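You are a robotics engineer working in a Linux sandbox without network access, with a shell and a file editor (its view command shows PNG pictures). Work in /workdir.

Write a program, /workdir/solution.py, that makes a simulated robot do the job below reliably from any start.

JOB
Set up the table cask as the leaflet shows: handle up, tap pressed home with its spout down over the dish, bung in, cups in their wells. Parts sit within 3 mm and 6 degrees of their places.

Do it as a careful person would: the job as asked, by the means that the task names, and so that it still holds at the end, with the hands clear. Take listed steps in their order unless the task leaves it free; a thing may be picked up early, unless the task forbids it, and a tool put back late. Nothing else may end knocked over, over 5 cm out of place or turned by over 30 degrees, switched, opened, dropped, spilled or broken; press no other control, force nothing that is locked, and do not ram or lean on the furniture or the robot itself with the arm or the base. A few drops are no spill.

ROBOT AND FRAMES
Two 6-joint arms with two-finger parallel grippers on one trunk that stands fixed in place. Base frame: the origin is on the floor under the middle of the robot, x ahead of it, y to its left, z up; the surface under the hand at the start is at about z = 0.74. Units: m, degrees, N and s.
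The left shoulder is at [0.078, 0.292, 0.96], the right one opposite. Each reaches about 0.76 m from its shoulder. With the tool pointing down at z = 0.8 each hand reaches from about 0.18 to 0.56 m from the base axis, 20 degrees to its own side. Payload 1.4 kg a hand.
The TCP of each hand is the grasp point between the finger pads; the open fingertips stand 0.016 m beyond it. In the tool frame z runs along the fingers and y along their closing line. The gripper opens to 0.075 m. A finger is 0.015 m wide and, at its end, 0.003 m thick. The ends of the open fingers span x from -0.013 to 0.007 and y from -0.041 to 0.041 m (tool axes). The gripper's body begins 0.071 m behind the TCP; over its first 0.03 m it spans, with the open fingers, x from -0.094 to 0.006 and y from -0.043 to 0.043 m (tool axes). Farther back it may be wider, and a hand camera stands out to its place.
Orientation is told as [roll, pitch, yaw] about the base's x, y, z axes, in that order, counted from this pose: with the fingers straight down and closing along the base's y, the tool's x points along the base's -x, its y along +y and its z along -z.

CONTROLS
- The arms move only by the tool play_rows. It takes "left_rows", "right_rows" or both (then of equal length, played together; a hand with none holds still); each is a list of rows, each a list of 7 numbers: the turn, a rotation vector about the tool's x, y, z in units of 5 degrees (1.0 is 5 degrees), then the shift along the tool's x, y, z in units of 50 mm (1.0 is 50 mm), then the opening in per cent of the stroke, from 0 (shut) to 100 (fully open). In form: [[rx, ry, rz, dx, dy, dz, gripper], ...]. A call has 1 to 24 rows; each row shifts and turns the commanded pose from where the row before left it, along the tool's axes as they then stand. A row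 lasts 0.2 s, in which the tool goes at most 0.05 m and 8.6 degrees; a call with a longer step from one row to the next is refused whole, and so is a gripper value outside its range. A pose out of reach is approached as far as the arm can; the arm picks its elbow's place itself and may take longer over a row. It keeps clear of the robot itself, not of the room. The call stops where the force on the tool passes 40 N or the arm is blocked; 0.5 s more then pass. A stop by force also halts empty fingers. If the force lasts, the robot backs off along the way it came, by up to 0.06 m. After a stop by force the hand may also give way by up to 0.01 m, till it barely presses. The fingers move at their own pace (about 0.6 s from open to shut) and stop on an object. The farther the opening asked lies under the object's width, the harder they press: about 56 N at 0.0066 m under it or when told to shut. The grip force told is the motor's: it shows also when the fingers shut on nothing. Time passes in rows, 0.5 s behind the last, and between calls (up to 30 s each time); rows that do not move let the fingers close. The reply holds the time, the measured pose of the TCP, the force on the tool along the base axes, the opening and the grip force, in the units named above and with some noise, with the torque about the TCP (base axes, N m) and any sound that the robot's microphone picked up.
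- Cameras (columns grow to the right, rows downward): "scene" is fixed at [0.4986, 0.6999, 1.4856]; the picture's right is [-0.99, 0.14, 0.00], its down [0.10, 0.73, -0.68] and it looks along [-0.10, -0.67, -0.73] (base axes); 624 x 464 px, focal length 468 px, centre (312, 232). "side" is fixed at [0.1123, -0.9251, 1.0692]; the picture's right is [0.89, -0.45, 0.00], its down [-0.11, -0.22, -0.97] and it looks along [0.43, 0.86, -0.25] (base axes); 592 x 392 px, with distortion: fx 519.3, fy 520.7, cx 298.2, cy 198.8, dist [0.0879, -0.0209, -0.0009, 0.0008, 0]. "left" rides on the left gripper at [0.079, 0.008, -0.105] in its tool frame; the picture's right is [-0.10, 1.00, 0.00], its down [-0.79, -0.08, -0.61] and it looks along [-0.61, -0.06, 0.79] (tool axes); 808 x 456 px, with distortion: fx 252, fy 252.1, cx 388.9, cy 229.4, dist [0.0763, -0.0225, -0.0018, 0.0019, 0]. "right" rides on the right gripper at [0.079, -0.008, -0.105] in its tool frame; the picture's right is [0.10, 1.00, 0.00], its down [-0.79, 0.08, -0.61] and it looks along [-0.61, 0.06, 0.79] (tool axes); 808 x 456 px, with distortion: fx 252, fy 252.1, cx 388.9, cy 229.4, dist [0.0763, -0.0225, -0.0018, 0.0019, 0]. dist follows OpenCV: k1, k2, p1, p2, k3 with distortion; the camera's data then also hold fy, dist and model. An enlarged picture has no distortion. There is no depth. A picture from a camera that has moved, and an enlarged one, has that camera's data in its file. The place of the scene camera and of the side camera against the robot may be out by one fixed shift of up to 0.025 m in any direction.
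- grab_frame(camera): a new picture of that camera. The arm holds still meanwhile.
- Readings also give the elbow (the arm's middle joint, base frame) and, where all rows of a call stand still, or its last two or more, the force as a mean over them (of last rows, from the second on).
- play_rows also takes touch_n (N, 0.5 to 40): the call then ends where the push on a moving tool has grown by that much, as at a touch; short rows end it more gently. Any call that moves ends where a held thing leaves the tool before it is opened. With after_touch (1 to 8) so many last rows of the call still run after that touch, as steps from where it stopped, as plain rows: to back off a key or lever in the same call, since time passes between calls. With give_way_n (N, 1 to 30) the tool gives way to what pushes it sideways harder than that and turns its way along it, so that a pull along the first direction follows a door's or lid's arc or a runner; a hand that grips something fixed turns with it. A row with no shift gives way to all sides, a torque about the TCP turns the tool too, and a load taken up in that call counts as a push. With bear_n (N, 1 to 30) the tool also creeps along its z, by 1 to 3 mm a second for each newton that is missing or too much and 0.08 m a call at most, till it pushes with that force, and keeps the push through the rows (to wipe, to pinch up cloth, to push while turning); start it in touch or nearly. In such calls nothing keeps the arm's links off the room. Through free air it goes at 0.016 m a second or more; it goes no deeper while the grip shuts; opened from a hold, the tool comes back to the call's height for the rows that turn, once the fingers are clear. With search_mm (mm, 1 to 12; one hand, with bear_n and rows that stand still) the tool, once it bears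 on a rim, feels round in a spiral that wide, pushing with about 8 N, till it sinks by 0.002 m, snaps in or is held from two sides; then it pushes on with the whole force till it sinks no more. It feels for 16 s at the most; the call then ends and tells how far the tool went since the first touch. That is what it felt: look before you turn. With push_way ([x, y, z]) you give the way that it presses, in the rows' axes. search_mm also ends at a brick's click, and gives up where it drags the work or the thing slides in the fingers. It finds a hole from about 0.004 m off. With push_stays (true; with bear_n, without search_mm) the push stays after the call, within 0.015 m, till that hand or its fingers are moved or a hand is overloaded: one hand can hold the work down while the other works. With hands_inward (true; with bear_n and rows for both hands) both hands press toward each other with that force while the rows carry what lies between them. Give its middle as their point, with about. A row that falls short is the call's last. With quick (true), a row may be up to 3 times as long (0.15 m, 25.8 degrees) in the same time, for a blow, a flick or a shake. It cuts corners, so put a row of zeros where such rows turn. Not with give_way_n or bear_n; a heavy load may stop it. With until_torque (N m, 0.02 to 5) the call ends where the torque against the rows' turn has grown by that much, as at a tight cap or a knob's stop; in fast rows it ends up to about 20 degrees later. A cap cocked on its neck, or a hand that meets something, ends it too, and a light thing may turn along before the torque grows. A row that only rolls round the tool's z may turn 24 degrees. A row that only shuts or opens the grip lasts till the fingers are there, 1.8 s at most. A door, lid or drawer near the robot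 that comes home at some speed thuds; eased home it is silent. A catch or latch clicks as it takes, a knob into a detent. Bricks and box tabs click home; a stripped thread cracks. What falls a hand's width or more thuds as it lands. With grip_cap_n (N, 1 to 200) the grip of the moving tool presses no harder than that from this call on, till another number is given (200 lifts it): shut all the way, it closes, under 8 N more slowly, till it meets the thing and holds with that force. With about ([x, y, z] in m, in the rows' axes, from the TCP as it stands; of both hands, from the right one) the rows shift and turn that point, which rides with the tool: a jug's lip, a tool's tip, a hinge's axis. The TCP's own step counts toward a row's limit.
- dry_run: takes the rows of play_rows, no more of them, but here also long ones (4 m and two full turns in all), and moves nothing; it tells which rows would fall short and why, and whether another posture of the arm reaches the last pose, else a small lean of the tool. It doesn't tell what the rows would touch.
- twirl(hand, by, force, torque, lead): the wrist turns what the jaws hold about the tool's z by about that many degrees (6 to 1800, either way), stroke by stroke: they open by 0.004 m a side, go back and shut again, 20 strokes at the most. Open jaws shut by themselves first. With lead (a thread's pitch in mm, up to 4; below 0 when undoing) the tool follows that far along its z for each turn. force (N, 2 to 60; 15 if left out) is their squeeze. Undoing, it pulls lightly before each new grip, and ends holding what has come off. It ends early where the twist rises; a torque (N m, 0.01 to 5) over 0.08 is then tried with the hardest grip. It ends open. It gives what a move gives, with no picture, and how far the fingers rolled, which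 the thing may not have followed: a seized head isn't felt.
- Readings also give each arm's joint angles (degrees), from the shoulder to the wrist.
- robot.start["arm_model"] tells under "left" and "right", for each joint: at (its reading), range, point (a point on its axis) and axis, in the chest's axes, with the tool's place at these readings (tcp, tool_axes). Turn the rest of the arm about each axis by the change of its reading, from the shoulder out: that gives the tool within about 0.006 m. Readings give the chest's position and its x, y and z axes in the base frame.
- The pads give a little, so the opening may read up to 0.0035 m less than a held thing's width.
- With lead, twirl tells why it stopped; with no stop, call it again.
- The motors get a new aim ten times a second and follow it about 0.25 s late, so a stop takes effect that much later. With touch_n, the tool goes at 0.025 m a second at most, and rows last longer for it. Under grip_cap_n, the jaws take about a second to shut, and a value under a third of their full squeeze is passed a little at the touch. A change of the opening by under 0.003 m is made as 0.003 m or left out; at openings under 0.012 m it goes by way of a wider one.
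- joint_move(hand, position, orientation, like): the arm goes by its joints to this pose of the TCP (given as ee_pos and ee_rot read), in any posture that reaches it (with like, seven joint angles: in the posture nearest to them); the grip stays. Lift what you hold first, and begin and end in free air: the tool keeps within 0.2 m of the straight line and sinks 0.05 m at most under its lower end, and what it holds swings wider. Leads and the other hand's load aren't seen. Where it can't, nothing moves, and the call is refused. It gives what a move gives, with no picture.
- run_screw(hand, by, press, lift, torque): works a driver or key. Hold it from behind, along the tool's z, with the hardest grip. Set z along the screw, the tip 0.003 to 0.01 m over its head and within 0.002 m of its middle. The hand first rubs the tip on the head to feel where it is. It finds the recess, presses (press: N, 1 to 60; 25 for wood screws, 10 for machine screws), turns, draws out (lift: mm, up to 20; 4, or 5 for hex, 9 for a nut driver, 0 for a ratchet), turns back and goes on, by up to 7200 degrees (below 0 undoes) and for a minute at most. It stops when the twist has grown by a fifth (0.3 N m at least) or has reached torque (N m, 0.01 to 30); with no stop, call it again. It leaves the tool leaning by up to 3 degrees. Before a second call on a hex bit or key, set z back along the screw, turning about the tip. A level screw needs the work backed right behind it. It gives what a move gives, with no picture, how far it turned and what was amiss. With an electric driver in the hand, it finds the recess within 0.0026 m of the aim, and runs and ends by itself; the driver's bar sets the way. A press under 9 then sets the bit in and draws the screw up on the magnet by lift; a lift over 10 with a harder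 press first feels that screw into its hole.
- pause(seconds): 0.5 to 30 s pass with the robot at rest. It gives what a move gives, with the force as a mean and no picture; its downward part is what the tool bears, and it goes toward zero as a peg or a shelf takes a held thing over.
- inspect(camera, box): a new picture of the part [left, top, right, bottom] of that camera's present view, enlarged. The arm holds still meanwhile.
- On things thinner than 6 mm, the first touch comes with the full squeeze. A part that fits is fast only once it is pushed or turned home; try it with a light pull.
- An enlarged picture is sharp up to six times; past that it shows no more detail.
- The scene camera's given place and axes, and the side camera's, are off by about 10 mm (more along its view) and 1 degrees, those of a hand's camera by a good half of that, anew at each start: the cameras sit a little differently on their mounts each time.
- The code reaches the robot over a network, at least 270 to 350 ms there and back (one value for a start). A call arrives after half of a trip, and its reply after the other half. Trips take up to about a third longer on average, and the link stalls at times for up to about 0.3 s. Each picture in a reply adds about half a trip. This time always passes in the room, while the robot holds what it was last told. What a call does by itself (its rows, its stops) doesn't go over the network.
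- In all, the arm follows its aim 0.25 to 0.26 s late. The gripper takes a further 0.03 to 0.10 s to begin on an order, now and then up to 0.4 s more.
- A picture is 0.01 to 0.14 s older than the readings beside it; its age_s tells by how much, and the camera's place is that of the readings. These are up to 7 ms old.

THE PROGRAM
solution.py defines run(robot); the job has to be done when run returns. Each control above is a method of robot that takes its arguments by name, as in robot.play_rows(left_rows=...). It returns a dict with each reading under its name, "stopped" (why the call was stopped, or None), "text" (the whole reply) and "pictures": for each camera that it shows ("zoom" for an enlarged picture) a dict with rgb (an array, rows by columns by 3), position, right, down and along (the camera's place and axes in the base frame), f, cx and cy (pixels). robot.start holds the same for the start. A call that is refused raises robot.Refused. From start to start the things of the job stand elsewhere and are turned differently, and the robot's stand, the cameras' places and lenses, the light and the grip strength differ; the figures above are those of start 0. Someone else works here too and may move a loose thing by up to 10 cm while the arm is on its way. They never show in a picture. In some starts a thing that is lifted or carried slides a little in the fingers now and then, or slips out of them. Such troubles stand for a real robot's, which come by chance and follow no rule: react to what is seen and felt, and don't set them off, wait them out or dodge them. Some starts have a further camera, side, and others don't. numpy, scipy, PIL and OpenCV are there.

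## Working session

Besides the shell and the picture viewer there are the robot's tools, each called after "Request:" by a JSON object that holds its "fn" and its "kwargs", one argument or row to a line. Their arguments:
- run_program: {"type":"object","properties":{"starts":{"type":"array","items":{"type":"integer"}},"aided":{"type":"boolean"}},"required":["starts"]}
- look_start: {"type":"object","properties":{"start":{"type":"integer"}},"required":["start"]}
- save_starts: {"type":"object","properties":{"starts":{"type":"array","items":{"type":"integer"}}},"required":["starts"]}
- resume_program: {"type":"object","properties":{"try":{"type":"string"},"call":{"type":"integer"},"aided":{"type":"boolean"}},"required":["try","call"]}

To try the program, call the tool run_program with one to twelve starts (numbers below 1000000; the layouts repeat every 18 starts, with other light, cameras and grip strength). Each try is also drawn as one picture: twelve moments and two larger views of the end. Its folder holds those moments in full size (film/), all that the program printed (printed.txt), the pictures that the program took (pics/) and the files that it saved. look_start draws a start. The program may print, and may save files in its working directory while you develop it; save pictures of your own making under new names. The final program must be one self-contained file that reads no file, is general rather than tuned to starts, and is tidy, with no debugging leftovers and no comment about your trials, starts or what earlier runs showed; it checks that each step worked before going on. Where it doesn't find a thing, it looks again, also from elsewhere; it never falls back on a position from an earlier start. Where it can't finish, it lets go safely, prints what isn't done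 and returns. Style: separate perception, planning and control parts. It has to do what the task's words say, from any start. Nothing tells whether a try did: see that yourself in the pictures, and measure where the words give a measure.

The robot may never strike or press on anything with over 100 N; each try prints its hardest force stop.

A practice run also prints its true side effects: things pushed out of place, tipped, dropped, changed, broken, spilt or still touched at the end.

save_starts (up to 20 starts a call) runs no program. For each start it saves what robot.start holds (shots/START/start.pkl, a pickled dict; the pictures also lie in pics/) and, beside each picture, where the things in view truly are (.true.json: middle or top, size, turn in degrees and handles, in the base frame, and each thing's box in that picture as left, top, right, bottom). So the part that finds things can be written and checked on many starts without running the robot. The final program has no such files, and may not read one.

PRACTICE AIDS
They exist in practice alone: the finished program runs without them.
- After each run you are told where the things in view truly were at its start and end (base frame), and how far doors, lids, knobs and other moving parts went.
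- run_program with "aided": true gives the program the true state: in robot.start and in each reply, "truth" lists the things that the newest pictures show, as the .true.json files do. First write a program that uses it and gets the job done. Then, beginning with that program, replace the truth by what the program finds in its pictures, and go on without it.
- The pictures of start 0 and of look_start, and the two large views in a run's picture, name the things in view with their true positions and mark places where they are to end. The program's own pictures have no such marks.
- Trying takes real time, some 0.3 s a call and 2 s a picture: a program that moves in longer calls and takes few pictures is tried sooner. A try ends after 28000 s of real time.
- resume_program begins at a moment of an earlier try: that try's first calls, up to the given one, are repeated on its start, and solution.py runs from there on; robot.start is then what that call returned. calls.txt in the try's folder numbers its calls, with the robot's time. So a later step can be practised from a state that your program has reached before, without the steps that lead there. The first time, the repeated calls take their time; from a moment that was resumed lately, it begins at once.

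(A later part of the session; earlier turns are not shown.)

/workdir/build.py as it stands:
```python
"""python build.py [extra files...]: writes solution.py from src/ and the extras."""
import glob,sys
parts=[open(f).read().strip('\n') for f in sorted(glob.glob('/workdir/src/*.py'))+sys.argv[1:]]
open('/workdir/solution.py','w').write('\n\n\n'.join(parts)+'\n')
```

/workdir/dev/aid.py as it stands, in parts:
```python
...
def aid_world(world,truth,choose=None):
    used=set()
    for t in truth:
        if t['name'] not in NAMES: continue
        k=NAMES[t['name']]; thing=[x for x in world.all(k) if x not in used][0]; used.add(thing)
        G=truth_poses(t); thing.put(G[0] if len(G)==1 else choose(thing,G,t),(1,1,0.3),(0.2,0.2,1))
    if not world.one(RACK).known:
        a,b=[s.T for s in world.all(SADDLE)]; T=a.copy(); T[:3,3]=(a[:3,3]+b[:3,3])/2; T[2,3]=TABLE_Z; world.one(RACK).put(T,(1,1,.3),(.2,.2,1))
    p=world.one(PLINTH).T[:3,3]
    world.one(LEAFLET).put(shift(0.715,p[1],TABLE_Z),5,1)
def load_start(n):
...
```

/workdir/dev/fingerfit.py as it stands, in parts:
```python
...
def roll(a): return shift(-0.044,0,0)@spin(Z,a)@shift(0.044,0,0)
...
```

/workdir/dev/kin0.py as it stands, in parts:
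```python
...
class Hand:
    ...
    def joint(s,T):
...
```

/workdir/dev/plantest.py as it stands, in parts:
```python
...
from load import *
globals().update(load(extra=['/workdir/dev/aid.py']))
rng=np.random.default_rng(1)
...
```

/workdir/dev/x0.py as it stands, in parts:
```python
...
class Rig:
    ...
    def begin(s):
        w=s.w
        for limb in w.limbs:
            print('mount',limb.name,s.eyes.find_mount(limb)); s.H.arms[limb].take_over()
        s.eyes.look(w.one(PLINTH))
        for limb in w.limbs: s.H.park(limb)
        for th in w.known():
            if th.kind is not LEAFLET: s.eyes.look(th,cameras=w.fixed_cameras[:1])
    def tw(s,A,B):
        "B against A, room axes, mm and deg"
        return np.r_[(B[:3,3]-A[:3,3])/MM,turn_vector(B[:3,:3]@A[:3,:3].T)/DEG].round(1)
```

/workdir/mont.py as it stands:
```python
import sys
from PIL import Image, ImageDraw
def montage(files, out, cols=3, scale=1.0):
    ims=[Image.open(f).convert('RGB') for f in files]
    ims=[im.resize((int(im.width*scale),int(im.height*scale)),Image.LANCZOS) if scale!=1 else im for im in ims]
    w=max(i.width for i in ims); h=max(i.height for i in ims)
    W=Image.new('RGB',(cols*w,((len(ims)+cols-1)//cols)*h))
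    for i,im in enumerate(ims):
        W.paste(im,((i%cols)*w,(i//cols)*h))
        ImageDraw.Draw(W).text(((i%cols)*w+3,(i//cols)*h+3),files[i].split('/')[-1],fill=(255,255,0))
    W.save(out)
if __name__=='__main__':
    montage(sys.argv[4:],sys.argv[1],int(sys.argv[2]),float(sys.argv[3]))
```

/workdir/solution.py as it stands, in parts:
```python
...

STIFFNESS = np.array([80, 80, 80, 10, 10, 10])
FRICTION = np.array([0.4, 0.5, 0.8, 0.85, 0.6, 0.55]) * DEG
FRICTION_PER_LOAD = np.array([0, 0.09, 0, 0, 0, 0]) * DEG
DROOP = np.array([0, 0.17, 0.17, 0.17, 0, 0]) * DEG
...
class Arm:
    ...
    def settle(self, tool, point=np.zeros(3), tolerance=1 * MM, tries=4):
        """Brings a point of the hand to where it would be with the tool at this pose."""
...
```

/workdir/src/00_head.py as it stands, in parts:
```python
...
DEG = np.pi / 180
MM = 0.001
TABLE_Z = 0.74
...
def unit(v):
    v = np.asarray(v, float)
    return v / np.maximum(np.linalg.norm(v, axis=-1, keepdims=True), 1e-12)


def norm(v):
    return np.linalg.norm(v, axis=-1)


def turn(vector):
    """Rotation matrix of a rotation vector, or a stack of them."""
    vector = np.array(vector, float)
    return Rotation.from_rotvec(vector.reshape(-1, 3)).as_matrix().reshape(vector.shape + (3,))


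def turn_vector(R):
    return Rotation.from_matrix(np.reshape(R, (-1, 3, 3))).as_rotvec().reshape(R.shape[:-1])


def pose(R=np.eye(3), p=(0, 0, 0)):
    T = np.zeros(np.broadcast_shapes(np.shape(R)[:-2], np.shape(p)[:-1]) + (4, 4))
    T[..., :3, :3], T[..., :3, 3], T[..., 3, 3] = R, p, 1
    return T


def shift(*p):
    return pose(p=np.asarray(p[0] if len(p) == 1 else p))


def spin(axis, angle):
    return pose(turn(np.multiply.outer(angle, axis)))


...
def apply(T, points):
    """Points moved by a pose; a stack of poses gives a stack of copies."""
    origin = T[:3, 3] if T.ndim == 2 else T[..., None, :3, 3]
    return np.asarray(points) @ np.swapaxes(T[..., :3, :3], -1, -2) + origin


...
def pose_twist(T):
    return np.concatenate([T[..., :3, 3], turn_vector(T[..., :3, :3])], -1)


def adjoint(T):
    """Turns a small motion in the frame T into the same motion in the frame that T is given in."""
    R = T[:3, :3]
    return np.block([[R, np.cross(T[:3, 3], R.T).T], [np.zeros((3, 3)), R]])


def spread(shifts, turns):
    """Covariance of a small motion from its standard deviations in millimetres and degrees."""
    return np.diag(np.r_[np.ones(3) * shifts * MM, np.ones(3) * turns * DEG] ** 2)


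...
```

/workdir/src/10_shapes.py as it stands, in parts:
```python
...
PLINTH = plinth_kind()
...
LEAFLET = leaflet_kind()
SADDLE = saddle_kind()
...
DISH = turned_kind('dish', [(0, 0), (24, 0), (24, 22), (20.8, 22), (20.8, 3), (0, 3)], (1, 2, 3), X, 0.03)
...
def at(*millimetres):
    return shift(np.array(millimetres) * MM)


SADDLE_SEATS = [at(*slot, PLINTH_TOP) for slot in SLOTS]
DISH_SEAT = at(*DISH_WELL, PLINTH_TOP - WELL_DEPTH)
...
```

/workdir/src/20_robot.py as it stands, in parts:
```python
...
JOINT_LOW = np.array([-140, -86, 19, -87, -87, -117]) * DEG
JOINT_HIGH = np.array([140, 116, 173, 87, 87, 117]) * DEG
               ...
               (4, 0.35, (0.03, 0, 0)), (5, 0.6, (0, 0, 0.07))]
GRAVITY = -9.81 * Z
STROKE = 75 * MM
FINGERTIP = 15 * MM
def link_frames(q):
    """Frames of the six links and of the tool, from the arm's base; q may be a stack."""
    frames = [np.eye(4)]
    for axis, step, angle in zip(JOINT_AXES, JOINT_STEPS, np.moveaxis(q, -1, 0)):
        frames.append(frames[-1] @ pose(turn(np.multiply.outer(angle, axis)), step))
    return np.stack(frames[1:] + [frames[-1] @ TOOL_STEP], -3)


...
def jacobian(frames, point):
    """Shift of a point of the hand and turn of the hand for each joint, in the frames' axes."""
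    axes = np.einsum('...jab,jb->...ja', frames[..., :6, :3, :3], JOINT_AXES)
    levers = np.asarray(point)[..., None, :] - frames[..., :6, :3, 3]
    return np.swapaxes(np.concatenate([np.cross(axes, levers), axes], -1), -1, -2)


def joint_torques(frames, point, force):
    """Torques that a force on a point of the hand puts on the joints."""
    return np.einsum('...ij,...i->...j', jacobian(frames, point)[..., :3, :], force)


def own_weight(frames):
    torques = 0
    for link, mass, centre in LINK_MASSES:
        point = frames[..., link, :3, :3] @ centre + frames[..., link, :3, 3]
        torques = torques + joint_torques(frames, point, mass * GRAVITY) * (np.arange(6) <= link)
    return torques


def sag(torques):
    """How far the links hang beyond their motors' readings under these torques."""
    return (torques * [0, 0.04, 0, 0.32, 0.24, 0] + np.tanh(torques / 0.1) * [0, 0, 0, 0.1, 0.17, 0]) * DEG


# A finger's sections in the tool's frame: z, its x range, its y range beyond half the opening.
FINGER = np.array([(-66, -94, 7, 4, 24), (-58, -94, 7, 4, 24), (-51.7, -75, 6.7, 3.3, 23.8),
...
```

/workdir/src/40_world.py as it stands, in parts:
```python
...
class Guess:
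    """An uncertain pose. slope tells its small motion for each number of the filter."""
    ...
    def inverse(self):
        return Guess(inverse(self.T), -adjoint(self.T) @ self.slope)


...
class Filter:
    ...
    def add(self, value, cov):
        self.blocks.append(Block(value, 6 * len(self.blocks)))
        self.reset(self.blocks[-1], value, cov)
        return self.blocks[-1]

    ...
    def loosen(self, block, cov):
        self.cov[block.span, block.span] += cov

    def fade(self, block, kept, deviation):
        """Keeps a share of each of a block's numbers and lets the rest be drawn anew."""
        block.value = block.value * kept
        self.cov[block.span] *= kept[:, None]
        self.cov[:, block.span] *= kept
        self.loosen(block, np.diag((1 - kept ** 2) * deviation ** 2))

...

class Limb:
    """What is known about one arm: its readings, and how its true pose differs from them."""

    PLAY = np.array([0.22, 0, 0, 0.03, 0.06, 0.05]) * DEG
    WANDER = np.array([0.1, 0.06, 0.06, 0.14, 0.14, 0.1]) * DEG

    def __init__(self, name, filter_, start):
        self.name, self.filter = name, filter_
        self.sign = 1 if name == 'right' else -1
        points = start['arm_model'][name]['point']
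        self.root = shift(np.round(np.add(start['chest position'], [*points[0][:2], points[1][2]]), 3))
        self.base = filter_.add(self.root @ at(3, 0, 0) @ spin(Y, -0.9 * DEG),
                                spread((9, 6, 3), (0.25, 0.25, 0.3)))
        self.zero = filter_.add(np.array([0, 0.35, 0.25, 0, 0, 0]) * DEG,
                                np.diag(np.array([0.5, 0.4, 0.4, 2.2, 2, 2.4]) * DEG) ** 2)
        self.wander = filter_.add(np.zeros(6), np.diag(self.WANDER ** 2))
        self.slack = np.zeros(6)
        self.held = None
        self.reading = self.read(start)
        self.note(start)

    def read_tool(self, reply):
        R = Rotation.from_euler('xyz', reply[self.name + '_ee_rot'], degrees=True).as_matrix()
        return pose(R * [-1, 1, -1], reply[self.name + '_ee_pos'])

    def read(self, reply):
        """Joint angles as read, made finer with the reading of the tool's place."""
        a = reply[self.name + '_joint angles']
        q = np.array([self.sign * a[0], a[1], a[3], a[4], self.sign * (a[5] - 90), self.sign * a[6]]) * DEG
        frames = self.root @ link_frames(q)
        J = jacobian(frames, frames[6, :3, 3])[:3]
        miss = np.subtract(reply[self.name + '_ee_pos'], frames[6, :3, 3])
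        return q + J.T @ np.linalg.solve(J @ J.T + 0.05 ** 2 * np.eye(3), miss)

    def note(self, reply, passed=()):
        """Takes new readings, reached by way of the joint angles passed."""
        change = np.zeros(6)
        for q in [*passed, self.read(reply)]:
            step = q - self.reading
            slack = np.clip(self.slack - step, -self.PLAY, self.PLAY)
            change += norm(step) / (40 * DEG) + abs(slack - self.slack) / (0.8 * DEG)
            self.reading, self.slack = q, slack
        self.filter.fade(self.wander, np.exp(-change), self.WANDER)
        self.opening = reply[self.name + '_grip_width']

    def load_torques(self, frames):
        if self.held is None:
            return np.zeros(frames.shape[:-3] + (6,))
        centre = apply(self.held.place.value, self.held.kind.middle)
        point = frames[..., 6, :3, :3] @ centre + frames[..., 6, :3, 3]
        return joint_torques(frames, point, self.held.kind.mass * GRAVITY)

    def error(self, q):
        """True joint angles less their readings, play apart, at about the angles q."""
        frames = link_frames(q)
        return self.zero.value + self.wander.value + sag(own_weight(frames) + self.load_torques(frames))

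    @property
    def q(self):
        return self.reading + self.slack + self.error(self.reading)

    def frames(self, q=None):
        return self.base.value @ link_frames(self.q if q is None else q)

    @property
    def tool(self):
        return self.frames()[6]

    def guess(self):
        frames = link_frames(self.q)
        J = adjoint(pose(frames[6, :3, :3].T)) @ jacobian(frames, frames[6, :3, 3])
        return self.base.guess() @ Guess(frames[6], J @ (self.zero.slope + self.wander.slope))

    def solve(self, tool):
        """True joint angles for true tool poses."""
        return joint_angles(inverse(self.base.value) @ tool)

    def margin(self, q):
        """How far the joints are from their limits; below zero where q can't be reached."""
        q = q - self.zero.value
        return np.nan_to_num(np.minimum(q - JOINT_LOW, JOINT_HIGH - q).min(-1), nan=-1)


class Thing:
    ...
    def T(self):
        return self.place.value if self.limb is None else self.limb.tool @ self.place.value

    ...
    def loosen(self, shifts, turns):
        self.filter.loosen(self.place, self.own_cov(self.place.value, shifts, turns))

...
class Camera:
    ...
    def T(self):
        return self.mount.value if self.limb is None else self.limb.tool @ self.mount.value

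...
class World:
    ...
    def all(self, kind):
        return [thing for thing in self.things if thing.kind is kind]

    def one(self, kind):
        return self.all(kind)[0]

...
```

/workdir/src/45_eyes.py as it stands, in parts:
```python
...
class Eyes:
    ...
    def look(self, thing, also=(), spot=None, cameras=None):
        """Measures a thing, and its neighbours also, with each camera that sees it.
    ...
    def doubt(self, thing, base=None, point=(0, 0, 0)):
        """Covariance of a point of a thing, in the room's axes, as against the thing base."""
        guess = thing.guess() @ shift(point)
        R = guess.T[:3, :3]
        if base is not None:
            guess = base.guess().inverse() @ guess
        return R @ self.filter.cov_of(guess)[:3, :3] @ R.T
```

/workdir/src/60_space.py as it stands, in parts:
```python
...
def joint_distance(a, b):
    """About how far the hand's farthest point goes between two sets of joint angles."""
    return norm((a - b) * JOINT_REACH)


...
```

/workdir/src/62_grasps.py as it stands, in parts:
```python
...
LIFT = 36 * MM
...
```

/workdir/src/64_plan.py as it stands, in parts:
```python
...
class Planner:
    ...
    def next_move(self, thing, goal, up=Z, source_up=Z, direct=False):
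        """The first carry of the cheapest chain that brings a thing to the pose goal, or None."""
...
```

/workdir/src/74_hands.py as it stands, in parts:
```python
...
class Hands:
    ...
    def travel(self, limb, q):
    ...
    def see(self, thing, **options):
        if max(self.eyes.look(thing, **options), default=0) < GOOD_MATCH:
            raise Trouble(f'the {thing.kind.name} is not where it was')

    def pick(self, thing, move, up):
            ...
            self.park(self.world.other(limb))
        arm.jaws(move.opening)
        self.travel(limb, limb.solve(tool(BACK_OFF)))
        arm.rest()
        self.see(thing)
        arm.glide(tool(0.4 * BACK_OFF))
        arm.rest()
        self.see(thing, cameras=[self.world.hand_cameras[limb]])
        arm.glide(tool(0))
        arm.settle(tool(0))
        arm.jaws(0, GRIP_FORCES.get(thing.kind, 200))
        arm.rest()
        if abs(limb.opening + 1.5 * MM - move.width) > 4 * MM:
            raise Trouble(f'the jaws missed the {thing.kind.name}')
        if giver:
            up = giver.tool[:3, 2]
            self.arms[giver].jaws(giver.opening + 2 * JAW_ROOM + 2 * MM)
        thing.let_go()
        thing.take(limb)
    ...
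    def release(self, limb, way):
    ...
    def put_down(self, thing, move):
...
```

View /tmp/m.png

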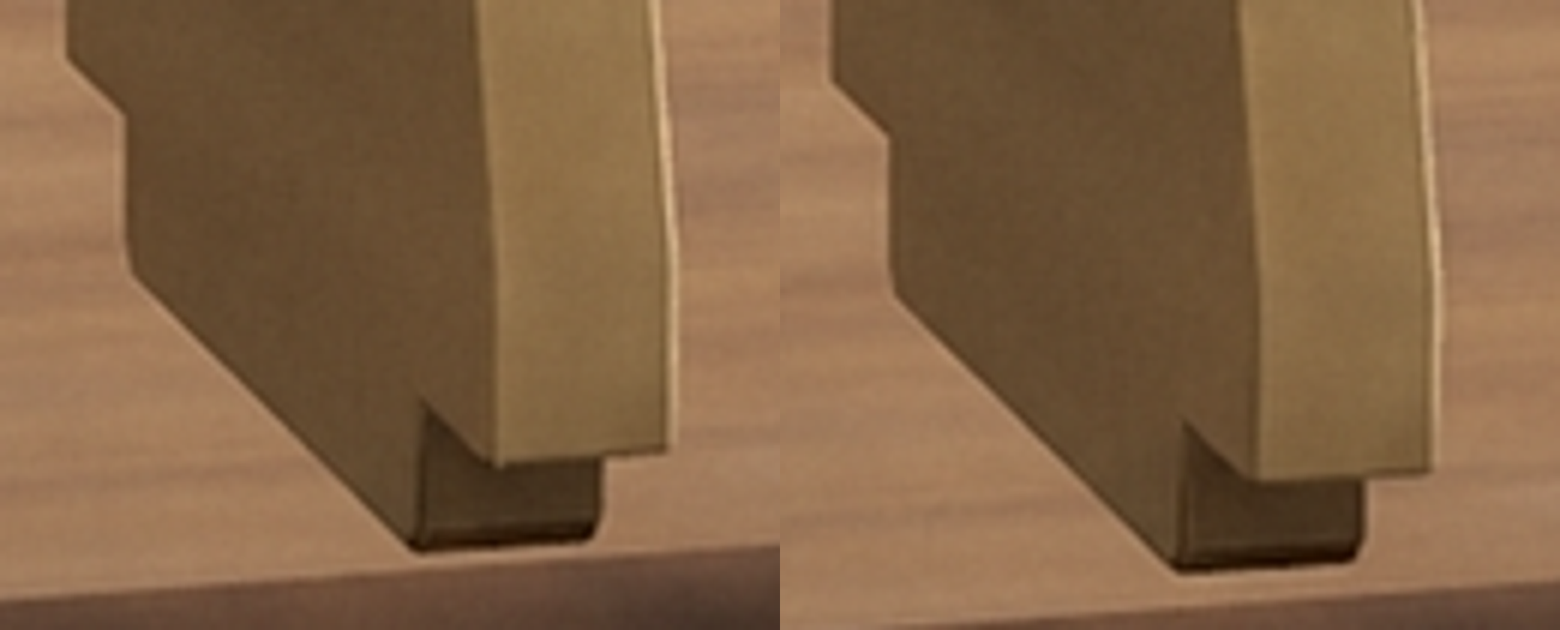

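```bash
cd /workdir
python - <<'E'
import re
p='/workdir/src/20_robot.py'; s=open(p).read()
a=s.index('def sag(torques):'); b=s.index("# A finger's sections")
s=s[:a]+s[b:]
s=s.replace("GRAVITY = -9.81 * Z\n","STIFFNESS = np.array([80, 80, 80, 10, 10, 10])\nGRAVITY = -9.81 * Z\n")
open(p,'w').write(s)

p='/workdir/src/40_world.py'; s=open(p).read()
a=s.index('class Limb:'); b=s.index("    def solve(self, tool):")
s=s[:a]+'''class Limb:
    """What is known about one arm: its readings, and how its true pose differs from them.

    aim are the joint angles that the motors were last told. Under a motor's torque its link stands
    off the reading, by some backlash (play) and in proportion to the torque (give).
    """

    PLAY_TORQUE = np.array([0.17, 0.17, 0.17, 0.06, 0.04, 0.04])
    WANDER = np.array([0.08, 0.06, 0.06, 0.14, 0.14, 0.1]) * DEG

    def __init__(self, name, filter_, start):
        def angles(values, deviations):
            return filter_.add(np.array(values) * DEG, np.diag(np.array(deviations) * DEG) ** 2)

        self.name, self.filter = name, filter_
        self.sign = 1 if name == 'right' else -1
        points = start['arm_model'][name]['point']
        self.root = shift(np.round(np.add(start['chest position'], [*points[0][:2], points[1][2]]), 3))
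        self.base = filter_.add(self.root @ at(3, 0, 0) @ spin(Y, -0.9 * DEG),
                                spread((9, 6, 3), (0.25, 0.25, 0.3)))
        self.zero = angles([0, 0.35, 0.25, 0, 0, 0], [0.5, 0.4, 0.4, 2.2, 2, 2.4])
        self.play = angles([0.25, 0, 0, 0.1, 0.13, 0.06], [0.1, 0.03, 0.03, 0.05, 0.06, 0.05])
        self.give = angles([0.02, 0.045, 0.01, 0.25, 0.24, 0.2], [0.02, 0.02, 0.02, 0.12, 0.12, 0.12])
        self.wander = angles(np.zeros(6), self.WANDER / DEG)
        self.held = None
        self.aim = self.reading = self.read(start)
        self.torques = own_weight(link_frames(self.reading))
        self.opening = start[name + '_grip_width']

    def read_tool(self, reply):
        R = Rotation.from_euler('xyz', reply[self.name + '_ee_rot'], degrees=True).as_matrix()
        return pose(R * [-1, 1, -1], reply[self.name + '_ee_pos'])

    def read(self, reply):
        """Joint angles as read, made finer with the reading of the tool's place."""
        a = reply[self.name + '_joint angles']
        q = np.array([self.sign * a[0], a[1], a[3], a[4], self.sign * (a[5] - 90), self.sign * a[6]]) * DEG
        frames = self.root @ link_frames(q)
        J = jacobian(frames, frames[6, :3, 3])[:3]
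        miss = np.subtract(reply[self.name + '_ee_pos'], frames[6, :3, 3])
        return q + J.T @ np.linalg.solve(J @ J.T + 0.05 ** 2 * np.eye(3), miss)

    def note(self, reply, aim=None):
        """Takes new readings; without aim, the motors were told to stay where they are."""
        reading = self.read(reply)
        self.aim = reading if aim is None else aim
        torques = own_weight(link_frames(reading)) - STIFFNESS * (self.aim - reading)
        change = (norm(reading - self.reading) / (40 * DEG)
                  + (self.sag(torques) - self.sag(self.torques)) ** 2 / (0.5 * DEG) ** 2)
        self.filter.fade(self.wander, np.exp(-change), self.WANDER)
        self.reading, self.torques = reading, torques
        self.opening = reply[self.name + '_grip_width']

    def sag(self, torques):
        return self.give.value * torques + self.play.value * np.tanh(torques / self.PLAY_TORQUE)

    def error(self, torques):
        """True joint angles less their readings, while the motors bear these torques."""
        return self.zero.value + self.wander.value + self.sag(torques)

    @property
    def q(self):
        return self.reading + self.error(self.torques)

    def frames(self, q=None):
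        return self.base.value @ link_frames(self.q if q is None else q)

    @property
    def tool(self):
        return self.frames()[6]

    def guess(self):
        frames = link_frames(self.q)
        J = adjoint(pose(frames[6, :3, :3].T)) @ jacobian(frames, frames[6, :3, 3])
        slope = (self.zero.slope + self.wander.slope + self.torques[:, None] * self.give.slope
                 + np.tanh(self.torques / self.PLAY_TORQUE)[:, None] * self.play.slope)
        return self.base.guess() @ Guess(frames[6], J @ slope)

'''+s[b:]
open(p,'w').write(s)
E
cat > src/70_arm.py <<'E'


# ======================================================================================
# Control: moving a soft arm along true joint angles
# ======================================================================================

FRICTION = np.array([0.35, 0.5, 0.7, 0.8, 0.55, 0.55]) * DEG
FRICTION_PER_LOAD = np.array([0, 0.08, 0, 0, 0, 0]) * DEG
ROCKING = np.array([0.95, 2.4, -1.9, 1.7, 1.3, 1.2]) * DEG
SCATTER = np.array([0.1, 0.17, 0.2, 0.13, 0.06, 0.08]) * DEG
EXTRA_DELAY = np.array([0, 0, 0, 0.1, 0.1, 0.1])
ROW_TIME = 0.2
FAST, SLOW = 0.16, 0.04
EVERY_JOINT = np.ones(6, bool)
NO_FORCE = np.zeros(3)


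class Trouble(Exception):
    """Something did not go as planned; the step can be tried again."""


class Arm:
    """Commands for one arm. droop is how far its joints would hang off their aims without friction."""

    def __init__(self, robot, world, limb):
        self.robot, self.world, self.limb = robot, world, limb
        self.droop = np.array([0, 0.2, 0.15, 0, 0, 0]) * DEG
        self.grip = 100.0
        self.reply = robot.start

    def note(self, reply, aim):
        self.reply = reply
        for limb in self.world.limbs:
            limb.note(reply, aim if limb is self.limb else limb.aim)

    def told_tool(self, aims):
        return self.limb.root @ link_frames(aims)[..., 6, :, :]

    def take_over(self):
        """Gives the arm its present place as an absolute aim, from which the rows then count."""
        aim = self.limb.reading
        tool = self.told_tool(aim)
        angles = Rotation.from_matrix(tool[:3, :3] * [-1, 1, -1]).as_euler('xyz', degrees=True)
        self.note(self.robot.joint_move(hand=self.limb.name, position=tool[:3, 3].tolist(),
                                        orientation=angles.tolist()), aim)

    def play(self, aims, **options):
        """Leads the motors through these aims, a row each. Raises Trouble if the arm is stopped."""
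        steps = [self.limb.aim]
        for aim in np.clip(aims, JOINT_LOW - 2 * DEG, JOINT_HIGH + 2 * DEG):
            move = pose_twist(inverse(self.told_tool(steps[-1])) @ self.told_tool(aim))
            parts = 1 + int(max(norm(move[:3]) / (47 * MM), norm(move[3:]) / (8.1 * DEG)))
            steps += list(np.linspace(steps[-1], aim, parts + 1)[1:])
        tools = self.told_tool(np.array(steps))
        moves = pose_twist(inverse(tools[:-1]) @ tools[1:])
        rows = np.c_[moves[:, 3:] / (5 * DEG), moves[:, :3] / (50 * MM), np.full(len(moves), self.grip)]
        for first in range(0, len(rows), 24):
            last = min(first + 24, len(rows))
            reply = self.robot.play_rows(**{self.limb.name + '_rows': rows[first:last].tolist()}, **options)
            self.note(reply, None if reply['stopped'] else steps[last])
            if reply['stopped']:
                raise Trouble(reply['stopped'])

    def rest(self, seconds=0.6):
        self.note(self.robot.pause(seconds=seconds), self.limb.aim)

    def jaws(self, opening, force=200):
        self.grip = float(np.clip(100 * opening / STROKE, 0, 100))
        self.play([self.limb.aim] * 3, grip_cap_n=force)

    def aims(self, q, ways=0, force=NO_FORCE, point=np.zeros(3)):
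        """Aims that bring the joints to the true angles q, each moving the way given by ways.

        With force, the point of the hand (in the tool's frame) also presses with it.
        """
        limb = self.limb
        frames = link_frames(q)

        def torques_of(force, point):
            return joint_torques(frames, frames[..., 6, :3, :3] @ point + frames[..., 6, :3, 3], force)

        weight = own_weight(frames)
        load = np.zeros(6)
        if limb.held:
            load = torques_of(limb.held.kind.mass * GRAVITY, apply(limb.held.place.value, limb.held.kind.middle))
        lead = (ways * (FRICTION + FRICTION_PER_LOAD * abs(weight + load)) - self.droop
                + (torques_of(force, point) - load) / STIFFNESS)
        return q - limb.error(weight - STIFFNESS * lead) + lead

    def follow(self, path, speed=FAST):
        """Goes from where the arm is through the true joint angles of path."""
        path = np.r_[[self.limb.q], path]
        lengths = np.maximum(joint_distance(path[1:], path[:-1]),
                             norm(np.diff(path[:, 3:], axis=0)) * 0.27)
        total = np.r_[0, np.cumsum(lengths)]
        if total[-1] < 0.2 * MM:
            return
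        count = 1 + int(total[-1] / (speed * ROW_TIME))
        paces = np.r_[0.5, np.ones(count), 0.6, 0.3] if speed > SLOW else np.ones(count)
        marks = np.r_[0, np.cumsum(paces)] / paces.sum() * total[-1]
        q = np.stack([np.interp(marks, total, column) for column in path.T], -1)
        steps = np.diff(q, axis=0)
        ways, way = [], np.zeros(6)
        for step in steps:
            way = np.clip(way + step / (0.12 * DEG), -1, 1)
            ways.append(way)
        ahead = np.r_[steps[1:], np.zeros((1, 6))] * EXTRA_DELAY / ROW_TIME
        aims = self.aims(q[1:], np.array(ways)) + ahead
        self.play(np.r_[aims, aims[-1:], aims[-1:]])

    def angles_for(self, tools):
        q = self.limb.solve(tools)
        if np.any(self.limb.margin(q) < -1 * DEG):
            raise Trouble('out of reach')
        return q

    def glide(self, tool, speed=SLOW):
        """Goes the straight way to a pose of the tool."""
        start = self.limb.tool
        move = pose_twist(inverse(start) @ tool)
        shares = np.linspace(0, 1, 3 + int(norm(move[:3]) / (10 * MM)))[1:, None]
        self.follow(self.angles_for(start @ pose(turn(shares * move[3:]), shares * move[:3])), speed)

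    def relax(self):
        """Stays in place with no push left in the motors."""
        self.play([self.aims(self.limb.q)] * 2)

    def rock(self, q, joints=EVERY_JOINT):
        """Rocks some joints about q with a dying swing, which friction can't stop far from q."""
        limb = self.limb
        middle = self.aims(np.where(joints, q, limb.q))
        swing = np.repeat(np.r_[np.linspace(1, 0.37, 10) * (-1) ** np.arange(10), 0], 2)
        self.play(middle + swing[:, None] * ROCKING * joints)
        self.droop += 0.5 * np.clip(limb.q - q, -0.6 * DEG, 0.6 * DEG) * joints

    def levers(self, point):
        """How a point of the hand and the hand's turn change with each joint."""
        frames = self.limb.frames()
        return jacobian(frames, apply(frames[6], point))

    def lead_joint(self, point, way):
        """The joint that, turning alone, takes a point of the hand most nearly along way."""
        levers = self.levers(point)[:3].T
        return int(np.argmax(abs(unit(levers) @ way) * (norm(levers) > 0.1) - [0, 0, 0, 0.1, 0.1, 1]))

    def line_up(self, tool, point, way, gap, tolerance, tries=10):
        """Stands gap short of a pose, so that one joint alone can take a point of the hand there.

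        Gives how far the point would miss its place.
        """
        limb = self.limb
        lead = self.lead_joint(point, way)
        others = np.arange(6) != lead
        for attempt in range(tries + 1):
            J = self.levers(point)
            drive = J[:, lead] / (J[:3, lead] @ way)
            miss = np.r_[apply(tool, point) - apply(limb.tool, point),
                         turn_vector(tool[:3, :3] @ limb.tool[:3, :3].T)]
            ahead = miss[:3] @ way
            miss -= drive * ahead
            J = J - np.outer(drive, way @ J[:3])
            placed = 0.6 * gap < ahead < 2 * gap and norm(miss[3:]) < 1.3 * DEG
            if placed and norm(miss[:3]) < tolerance or attempt == tries:
                return norm(miss[:3])
            if not placed or norm(miss[:3]) > 5 * MM:
                q = self.angles_for(tool)
                q[lead] -= gap / (self.levers(point)[:3, lead] @ way)
                self.rock(q, others if 0.6 * gap < ahead < 2 * gap else EVERY_JOINT)
                continue
            options = []
            for count in (1, 2, 3):
                for joints in map(list, itertools.combinations(np.flatnonzero(others), count)):
                    scale = np.r_[np.ones(3), np.full(3, tolerance / (1.5 * DEG))]
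                    A, b = J[:, joints] * scale[:, None], miss * scale
                    step = np.linalg.lstsq(A, b, rcond=None)[0]
                    options.append((np.sum((A @ step - b) ** 2) + np.sum((A * SCATTER[joints]) ** 2), joints, step))
            _, joints, step = min(options, key=lambda option: option[0])
            q = limb.q
            q[joints] += step
            self.rock(q, np.isin(np.arange(6), joints))

    def advance(self, point, way, distance):
        """Takes a point of the hand along way by turning one joint, while friction holds the rest."""
        limb = self.limb
        lead = self.lead_joint(point, way)
        step = np.eye(6)[lead] * distance / (self.levers(point)[:3, lead] @ way)
        shares = np.r_[np.linspace(0, 1, 3 + int(abs(distance) / (5 * MM))), 1, 1]
        self.play(self.aims(limb.q + shares[:, None] * step, np.sign(step)))

    def press(self, tool, point, force, shake=0.6):
        """Goes to a pose while a point of the hand presses with a force; shaking overcomes friction."""
        start, q = self.limb.q, self.angles_for(tool)
        shares = np.minimum(np.arange(1, 21) / 10, 1)[:, None]
        swing = np.resize([1, 1, -1, -1], (2, 21))[:, :20]
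        swing = np.stack([np.roll(swing[0], k) for k in (1, 0, 0, 0, 1, 1)], 1)
        aims = self.aims(start + shares * (q - start), 0, shares * force, point)
        self.play(np.r_[aims + shake * swing * ROCKING, aims[-1:]])
E
cat > dev/x1.py <<'E'
def run(robot):
    R=Rig(robot); w,H,P=R.w,R.H,R.P; R.draw=False; R.begin(); pl=w.one(PLINTH)
    far=lambda T:-norm(T[:2,3])
    jobs=list(zip(sorted(w.all(SADDLE),key=lambda t:-far(t.T)),sorted(SADDLE_SEATS,key=lambda s:far(pl.T@s))))+[(w.one(DISH),DISH_SEAT)]
    for th,seat in jobs:
        m=P.next_move(th,pl.T@seat)
        if m is None: print(th.kind.name,'NO PLAN'); continue
        print(th.kind.name,m.limb.name,m.final,round(m.cost,1),m.width,'skew',round(np.arcsin(m.grasp[2,1])/DEG))
        while not m.final:
            H.pick(th,m,Z); H.put_down(th,m); H.see(th); m=P.next_move(th,pl.T@seat); print('  then',m.limb.name,m.final)
        H.pick(th,m,Z); limb=m.limb; arm=H.arms[limb]
        print('width',limb.opening,'in hand vs plan',R.tw(inverse(m.grasp),th.place.value))
        m=P.next_move(th,pl.T@seat,direct=True); local=inverse(pl.T)@m.goal
        tool=lambda h: shift(Z*h)@pl.T@local@inverse(th.place.value)
        tip=lambda: apply(th.place.value,[0,0,-0.01 if th.kind is SADDLE else 0])
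        err=lambda tag: print(R.n,tag,R.tw(pl.T@local,th.T),'sd',(np.sqrt(np.diag(R.eyes.doubt(th,pl)))/MM).round(2))
        spot=(pl.T@seat)[:3,3]
        H.travel(limb,limb.solve(tool(LIFT))); H.see(th,spot=spot)
        arm.glide(tool(0.02)); err('hover')
        for attempt in range(4):
            for k in range(6):
                t0=arm.reply['t']; miss=arm.line_up(tool(0.009),tip(),-Z,0.009,0.5*MM); n=(arm.reply['t']-t0)/5.2
                H.see(th,spot=spot); after=arm.line_up(tool(0.009),tip(),-Z,0.009,0.5*MM,0)
                print(f'   line_up {n:.0f} rocks, miss {miss/MM:.2f} seen {after/MM:.2f}')
                if after<0.6*MM: break
            h=(inverse(pl.T@local)@th.T)[2,3]; arm.advance(tip(),-Z,h-0.005); err('advanced'); R.eyes.look(th,spot=spot); err('seen')
            arm.press(tool(0),tip(),-5*Z); arm.relax(); err('pressed'); th.loosen(0.3,1); R.eyes.look(th); err('seen')
            if (inverse(pl.T@local)@th.T)[2,3]<0.002: break
            arm.glide(tool(0.02))
        print('droop',arm.droop/DEG,'play',limb.play.value/DEG,'give',limb.give.value/DEG)
        H.release(limb,m.leave_way); R.eyes.look(th); err('released')
E
python - <<'E'
p='/workdir/src/74_hands.py'; s=open(p).read()
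s=s.replace('''        arm.glide(tool(0))
        arm.settle(tool(0))
''','''        arm.glide(tool(0))
''')
open(p,'w').write(s)
p='/workdir/dev/aid.py'; s=open(p).read()
s=s.replace("w.one(LEAFLET)","w.one(LEAFLET)").replace("shift(0.715,p[1],TABLE_Z)","shift(0.72,p[1],TABLE_Z)")
open(p,'w').write(s)
E
python build.py dev/aid.py dev/x0.py dev/x1.py; python -c "import solution"
```

```text
(no output)
```

Request:
{"fn": "run_program", "kwargs": {
  "starts": [8,12,5],
  "aided": true
}}

```text
start 8: the program ran to its end; ended at 257 s after 138 calls; force stops 0; side effects: none; picture: runs/014_start8/film.png
truly, at the start (base frame, m): cask plinth middle [0.479, -0.049, 0.752], turned -88.0 degrees; cask saddle middle [0.532, 0.185, 0.789], turned -89.0 degrees; cask saddle middle [0.592, 0.186, 0.789], turned -89.0 degrees; table cask middle [0.596, -0.266, 0.816], turned -100.0 degrees; wooden bung middle [0.385, 0.118, 0.754], turned -160.0 degrees; drip dish middle [0.376, 0.321, 0.751], turned -23.0 degrees; tasting cup middle [0.398, -0.375, 0.763], turned 139.0 degrees; tasting cup middle [0.658, -0.394, 0.763], turned 53.0 degrees; tasting cup middle [0.483, -0.379, 0.763], turned -13.0 degrees; tasting cup middle [0.478, -0.229, 0.763], turned 176.0 degrees; brass tap middle [0.662, 0.023, 0.749], turned -90.0 degrees; tap block middle [0.45, 0.18, 0.75], turned -90.0 degrees; saddle rack middle [0.562, 0.186, 0.748], turned -89.0 degrees
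truly, at the end (base frame, m): cask plinth middle [0.479, -0.049, 0.752], turned -88.0 degrees; cask saddle middle [0.556, -0.046, 0.796], turned -88.0 degrees; cask saddle middle [0.593, 0.186, 0.789], turned -90.0 degrees; table cask middle [0.596, -0.266, 0.816], turned -100.0 degrees; wooden bung middle [0.385, 0.118, 0.754], turned -160.0 degrees; drip dish middle [0.406, -0.049, 0.764], turned 31.0 degrees; tasting cup middle [0.398, -0.375, 0.763], turned 139.0 degrees; tasting cup middle [0.658, -0.394, 0.763], turned 53.0 degrees; tasting cup middle [0.483, -0.379, 0.763], turned -13.0 degrees; tasting cup middle [0.478, -0.229, 0.763], turned 176.0 degrees; brass tap middle [0.662, 0.023, 0.749], turned -90.0 degrees; tap block middle [0.45, 0.18, 0.75], turned -90.0 degrees; saddle rack middle [0.564, 0.186, 0.748], turned -90.0 degrees; leaflet middle [0.809, -0.04, 0.873], turned -90.0 degrees
chose (0.5968765333295972, 0.9101123595505618)
mount left True
mount right True
saddle left True 6.1 0.012 skew 0
width 0.0119 in hand vs plan [-0.1 -0.1  0.6  0.1 -0.2 -0. ]
27 hover [-6.7  0.5 19.7  0.3  1.3  0. ] sd [0.49 0.45 0.47]
   line_up 3 rocks, miss 0.15 seen 1.26
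   line_up 2 rocks, miss 0.40 seen 1.29
   line_up 1 rocks, miss 0.30 seen 0.31
36 advanced [-1.7 -0.4  7.6 -0.5 -0.  -0.2] sd [0.29 0.28 0.35]
39 seen [-0.6 -0.2  7.7 -0.5 -0.2 -0.2] sd [0.08 0.11 0.1 ]
39 pressed [-0.8  0.7 -2.6  1.2  0.   0.2] sd [0.78 0.77 0.62]
42 seen [-0.2  0.2 -0.   0.  -0.3  0.1] sd [0.1  0.14 0.12]
droop [ 0.144  0.2   -0.15   0.059 -0.054 -0.   ] play [ 0.207  0.005 -0.011  0.105  0.14   0.068] give [0.028 0.016 0.    0.319 0.261 0.214]
45 released [-0.4 -0.   0.3 -0.   0.1 -0.1] sd [0.1  0.14 0.12]
saddle NO PLAN
dish left True 5.8 0.048 skew 0
width 0.0469 in hand vs plan [-0.1  0.  -0.7 -0.5 -0.3 -0.2]
55 hover [ 1.1 -2.4 18.6 -0.4 -0.3 -0.1] sd [0.52 0.54 0.33]
   line_up 7 rocks, miss 0.49 seen 1.04
   line_up 2 rocks, miss 0.23 seen 0.91
   line_up 2 rocks, miss 0.41 seen 0.43
64 advanced [ 1.1  0.3  9.5 -0.5 -0.2 -0.7] sd [0.24 0.24 0.22]
67 seen [ 0.7 -0.1  9.2 -0.5 -0.1 -0.8] sd [0.08 0.1  0.11]
67 pressed [-0.2  2.  -1.2  0.5 -0.2 -0.3] sd [0.47 0.51 0.27]
69 seen [-0.3  1.6 -0.8  0.1 -0.1 -0.3] sd [0.13 0.2  0.13]
droop [ 0.008  0.494 -0.197  0.115 -0.039 -0.053] play [ 0.124  0.003 -0.009  0.103  0.193  0.079] give [ 0.032  0.008 -0.003  0.364  0.337  0.212]
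72 released [-0.4  1.3 -0.7  0.2  0.1 -0.4] sd [0.11 0.12 0.13]

start 12: the program crashed; ended at 320 s after 153 calls; force stops 0; side effects: cask saddle1 is still touched; picture: runs/014_start12/film.png
truly, at the start (base frame, m): cask plinth middle [0.517, 0.091, 0.752], turned -97.0 degrees; cask saddle middle [0.551, 0.355, 0.789], turned -112.0 degrees; cask saddle middle [0.607, 0.333, 0.789], turned -112.0 degrees; table cask middle [0.459, -0.173, 0.816], turned 6.0 degrees; wooden bung middle [0.284, 0.245, 0.754], turned 22.0 degrees; drip dish middle [0.615, 0.504, 0.751], turned -64.0 degrees; tasting cup middle [0.345, -0.115, 0.763], turned -47.0 degrees; tasting cup middle [0.357, -0.241, 0.763], turned -95.0 degrees; tasting cup middle [0.628, -0.283, 0.763], turned 40.0 degrees; tasting cup middle [0.508, -0.32, 0.763], turned -77.0 degrees; brass tap middle [0.452, 0.467, 0.749], turned -112.0 degrees; tap block middle [0.45, 0.33, 0.75], turned -90.0 degrees
truly, at the end (base frame, m): cask plinth middle [0.517, 0.091, 0.752], turned -97.0 degrees; cask saddle middle [0.593, 0.082, 0.796], turned -97.0 degrees; cask saddle middle [0.51, 0.092, 0.796], turned 83.0 degrees; table cask middle [0.459, -0.173, 0.816], turned 6.0 degrees; wooden bung middle [0.284, 0.245, 0.754], turned 22.0 degrees; drip dish middle [0.615, 0.504, 0.751], turned -64.0 degrees; tasting cup middle [0.345, -0.115, 0.763], turned -47.0 degrees; tasting cup middle [0.357, -0.241, 0.763], turned -95.0 degrees; tasting cup middle [0.628, -0.283, 0.763], turned 40.0 degrees; tasting cup middle [0.508, -0.32, 0.763], turned -77.0 degrees; brass tap middle [0.452, 0.467, 0.749], turned -112.0 degrees; tap block middle [0.45, 0.33, 0.75], turned -90.0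 degrees; saddle rack middle [0.577, 0.344, 0.748], turned -112.0 degrees; leaflet middle [0.766, 0.236, 0.873], turned -90.0 degrees
chose (0.6898831162709486, 0.9166666666666666)
mount left True
mount right True
saddle left False 12.5 0.012 skew 0
  then right True
width 0.0117 in hand vs plan [ 2.1  0.2  1.2 -0.   0.2  0.2]
40 hover [ 1.9 -1.2 21.7 -0.1 -0.1 -0.2] sd [0.76 0.93 0.44]
   line_up 7 rocks, miss 0.47 seen 1.60
   line_up 1 rocks, miss 0.10 seen 0.35
46 advanced [-0.9  0.3 11.6  0.2 -0.6  0.6] sd [0.24 0.24 0.43]
49 seen [-0.7 -0.1 11.3  0.1 -0.6  0.6] sd [0.08 0.15 0.09]
49 pressed [ 0.1 -1.  -0.6 -0.1 -0.2 -0.2] sd [0.68 0.61 0.55]
   [52] right plinth:0.96 saddle:0.89 saddle:0.67
52 seen [ 0.1 -0.1  0.3 -0.  -0.3 -0.2] sd [0.1 0.2 0.1]
droop [ 0.009  0.2    0.009  0.144  0.049 -0.008] play [0.159 0.004 0.001 0.094 0.127 0.063] give [0.02  0.036 0.012 0.244 0.247 0.204]
55 released [ 0.1 -0.1  0.3  0.1 -0.2 -0.2] sd [0.1 0.2 0.1]
saddle left True 4.4 0.012 skew 0
width 0.012 in hand vs plan [-3.7  0.3 -3.1  0.1 -0.3 -0.3]
   [65] left plinth:0.88 saddle:0.80 saddle:0.64
65 hover [ 3.2  1.7 22.3  0.1 -0.4  0. ] sd [0.38 0.63 0.22]
   [66] scene plinth:0.92 cask:0.99 saddle:0.92 saddle:0.55
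   [67] side plinth:0.91 cask:0.98 saddle:0.93 saddle:0.33
   [68] left plinth:0.95 saddle:0.96 saddle:0.50
Traceback (most recent call last):
  File "solution.py", line 1948, in run
    H.see(th,spot=spot); after=arm.line_up(tool(0.009),tip(),-Z,0.009,0.5*MM,0)
    ~~~~~^^^^^^^^^^^^^^
  File "solution.py", line 1792, in see
    raise Trouble(f'the {thing.kind.name} is not where it was')
<run_path>.Trouble: the saddle is not where it was

start 5: the program crashed; ended at 453 s after 215 calls; force stops 0; side effects: cask dish is still touched; picture: runs/014_start5/film.png
truly, at the start (base frame, m): cask plinth middle [0.524, -0.149, 0.752], turned -95.0 degrees; cask saddle middle [0.559, 0.093, 0.789], turned -79.0 degrees; cask saddle middle [0.618, 0.104, 0.789], turned -79.0 degrees; table cask middle [0.599, -0.372, 0.816], turned -79.0 degrees; wooden bung middle [0.546, 0.274, 0.754], turned -76.0 degrees; drip dish middle [0.414, 0.23, 0.751], turned -144.0 degrees; tasting cup middle [0.253, -0.24, 0.763], turned 108.0 degrees; tasting cup middle [0.723, -0.444, 0.763], turned 83.0 degrees; tasting cup middle [0.356, -0.174, 0.763], turned -158.0 degrees; tasting cup middle [0.366, -0.564, 0.763], turned -83.0 degrees; brass tap middle [0.33, 0.136, 0.749], turned 64.0 degrees; tap block middle [0.45, 0.08, 0.75], turned -90.0 degrees; saddle rack middle [0.588, 0.098, 0.748], turned -79.0 degrees
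truly, at the end (base frame, m): cask plinth middle [0.524, -0.149, 0.752], turned -95.0 degrees; cask saddle middle [0.6, -0.155, 0.796], turned -95.0 degrees; cask saddle middle [0.516, -0.147, 0.796], turned -95.0 degrees; table cask middle [0.599, -0.372, 0.816], turned -79.0 degrees; wooden bung middle [0.546, 0.274, 0.754], turned -76.0 degrees; drip dish middle [0.289, -0.058, 0.784], turned 162.0 degrees; tasting cup middle [0.253, -0.24, 0.763], turned 108.0 degrees; tasting cup middle [0.723, -0.444, 0.763], turned 83.0 degrees; tasting cup middle [0.356, -0.174, 0.763], turned -158.0 degrees; tasting cup middle [0.366, -0.564, 0.763], turned -83.0 degrees; brass tap middle [0.33, 0.136, 0.749], turned 64.0 degrees; tap block middle [0.45, 0.08, 0.75], turned -90.0 degrees; saddle rack middle [0.586, 0.098, 0.748], turned -79.0 degrees
chose (0.6297490909228288, 0.7950310559006211)
mount left True
mount right True
saddle left False 13.7 0.012 skew 0
   [24] left plinth:0.88 cask:0.66 saddle:0.92 saddle:0.91
  then right True
width 0.0119 in hand vs plan [ 3.3 -0.6 -0.9  0.   0.4 -0.2]
39 hover [ 1.2 -2.4 21.3 -0.3 -0.4 -0.2] sd [0.49 0.91 0.46]
   line_up 3 rocks, miss 0.35 seen 0.75
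   line_up 1 rocks, miss 0.08 seen 0.60
   line_up 10 rocks, miss 0.52 seen 0.47
48 advanced [ 1.1  0.3  9.8  0.3  0.5 -0.5] sd [0.26 0.27 0.37]
51 seen [ 0.7  0.6  9.1  0.3  0.6 -0.5] sd [0.09 0.12 0.11]
51 pressed [-0.6  2.8 -1.4  1.1 -0.2  0.2] sd [0.65 0.69 0.46]
   [54] right plinth:0.97 saddle:0.83 saddle:0.72
54 seen [ 0.1 -0.1  0.8 -0.8 -0.  -0. ] sd [0.11 0.13 0.13]
droop [-0.104  0.2   -0.028  0.021  0.199 -0.043] play [ 0.174  0.004 -0.004  0.125  0.119  0.021] give [ 0.017  0.016 -0.002  0.276  0.254  0.185]
57 released [0.1 0.5 0.1 0.  0.1 0. ] sd [0.11 0.13 0.13]
saddle left True 5.7 0.012 skew 0
width 0.0119 in hand vs plan [-0.3 -0.1 -0.9 -0.2  0.1 -0. ]
67 hover [-0.4 -1.7 19.3  0.2 -0.2 -0.3] sd [0.81 0.76 0.46]
   line_up 5 rocks, miss 0.35 seen 0.53
70 advanced [ 0.2 -1.6 15.3 -0.4 -0.5 -0.2] sd [0.22 0.21 0.39]
73 seen [ 0.9 -0.6 14.8 -0.4 -0.5 -0.1] sd [0.07 0.1  0.08]
73 pressed [ 1.   3.6 -2.4  1.2 -0.2  0.7] sd [0.66 0.54 0.51]
76 seen [ 0.1  0.8  0.4 -0.6 -0.   0.5] sd [0.1  0.13 0.11]
droop [ 0.029  0.13   0.337  0.02  -0.144  0.037] play [ 0.098  0.    -0.002  0.08   0.137  0.063] give [0.035 0.037 0.013 0.218 0.204 0.21 ]
79 released [ 0.   0.3  0.3 -0.1 -0.1  0.4] sd [0.1  0.14 0.11]
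dish left False 11.9 0.048 skew 0
  then right True
width 0.0456 in hand vs plan [-0.4  0.1 -2.9  0.  -0.6 -0.1]
Traceback (most recent call last):
  File "solution.py", line 1938, in run
    m=P.next_move(th,pl.T@seat,direct=True); local=inverse(pl.T)@m.goal
                                                                 ^^^^^^
AttributeError: 'NoneType' object has no attribute 'goal'
```

```bash
cd /workdir; P=runs/014_start12/pics; python mont.py /tmp/m.png 3 0.8 $(ls $P/*zoom.png | tail -9); tail -12 runs/014_start12/calls.txt | cut -c1-200
```

```text
142 276.0 s play_rows
143 281.2 s play_rows
144 286.5 s play_rows
145 291.7 s play_rows
146 297.0 s play_rows
147 302.2 s play_rows
148 307.5 s play_rows
149 312.8 s play_rows
150 318.0 s play_rows
151 318.4 s inspect
152 319.0 s inspect
153 319.7 s inspect
```

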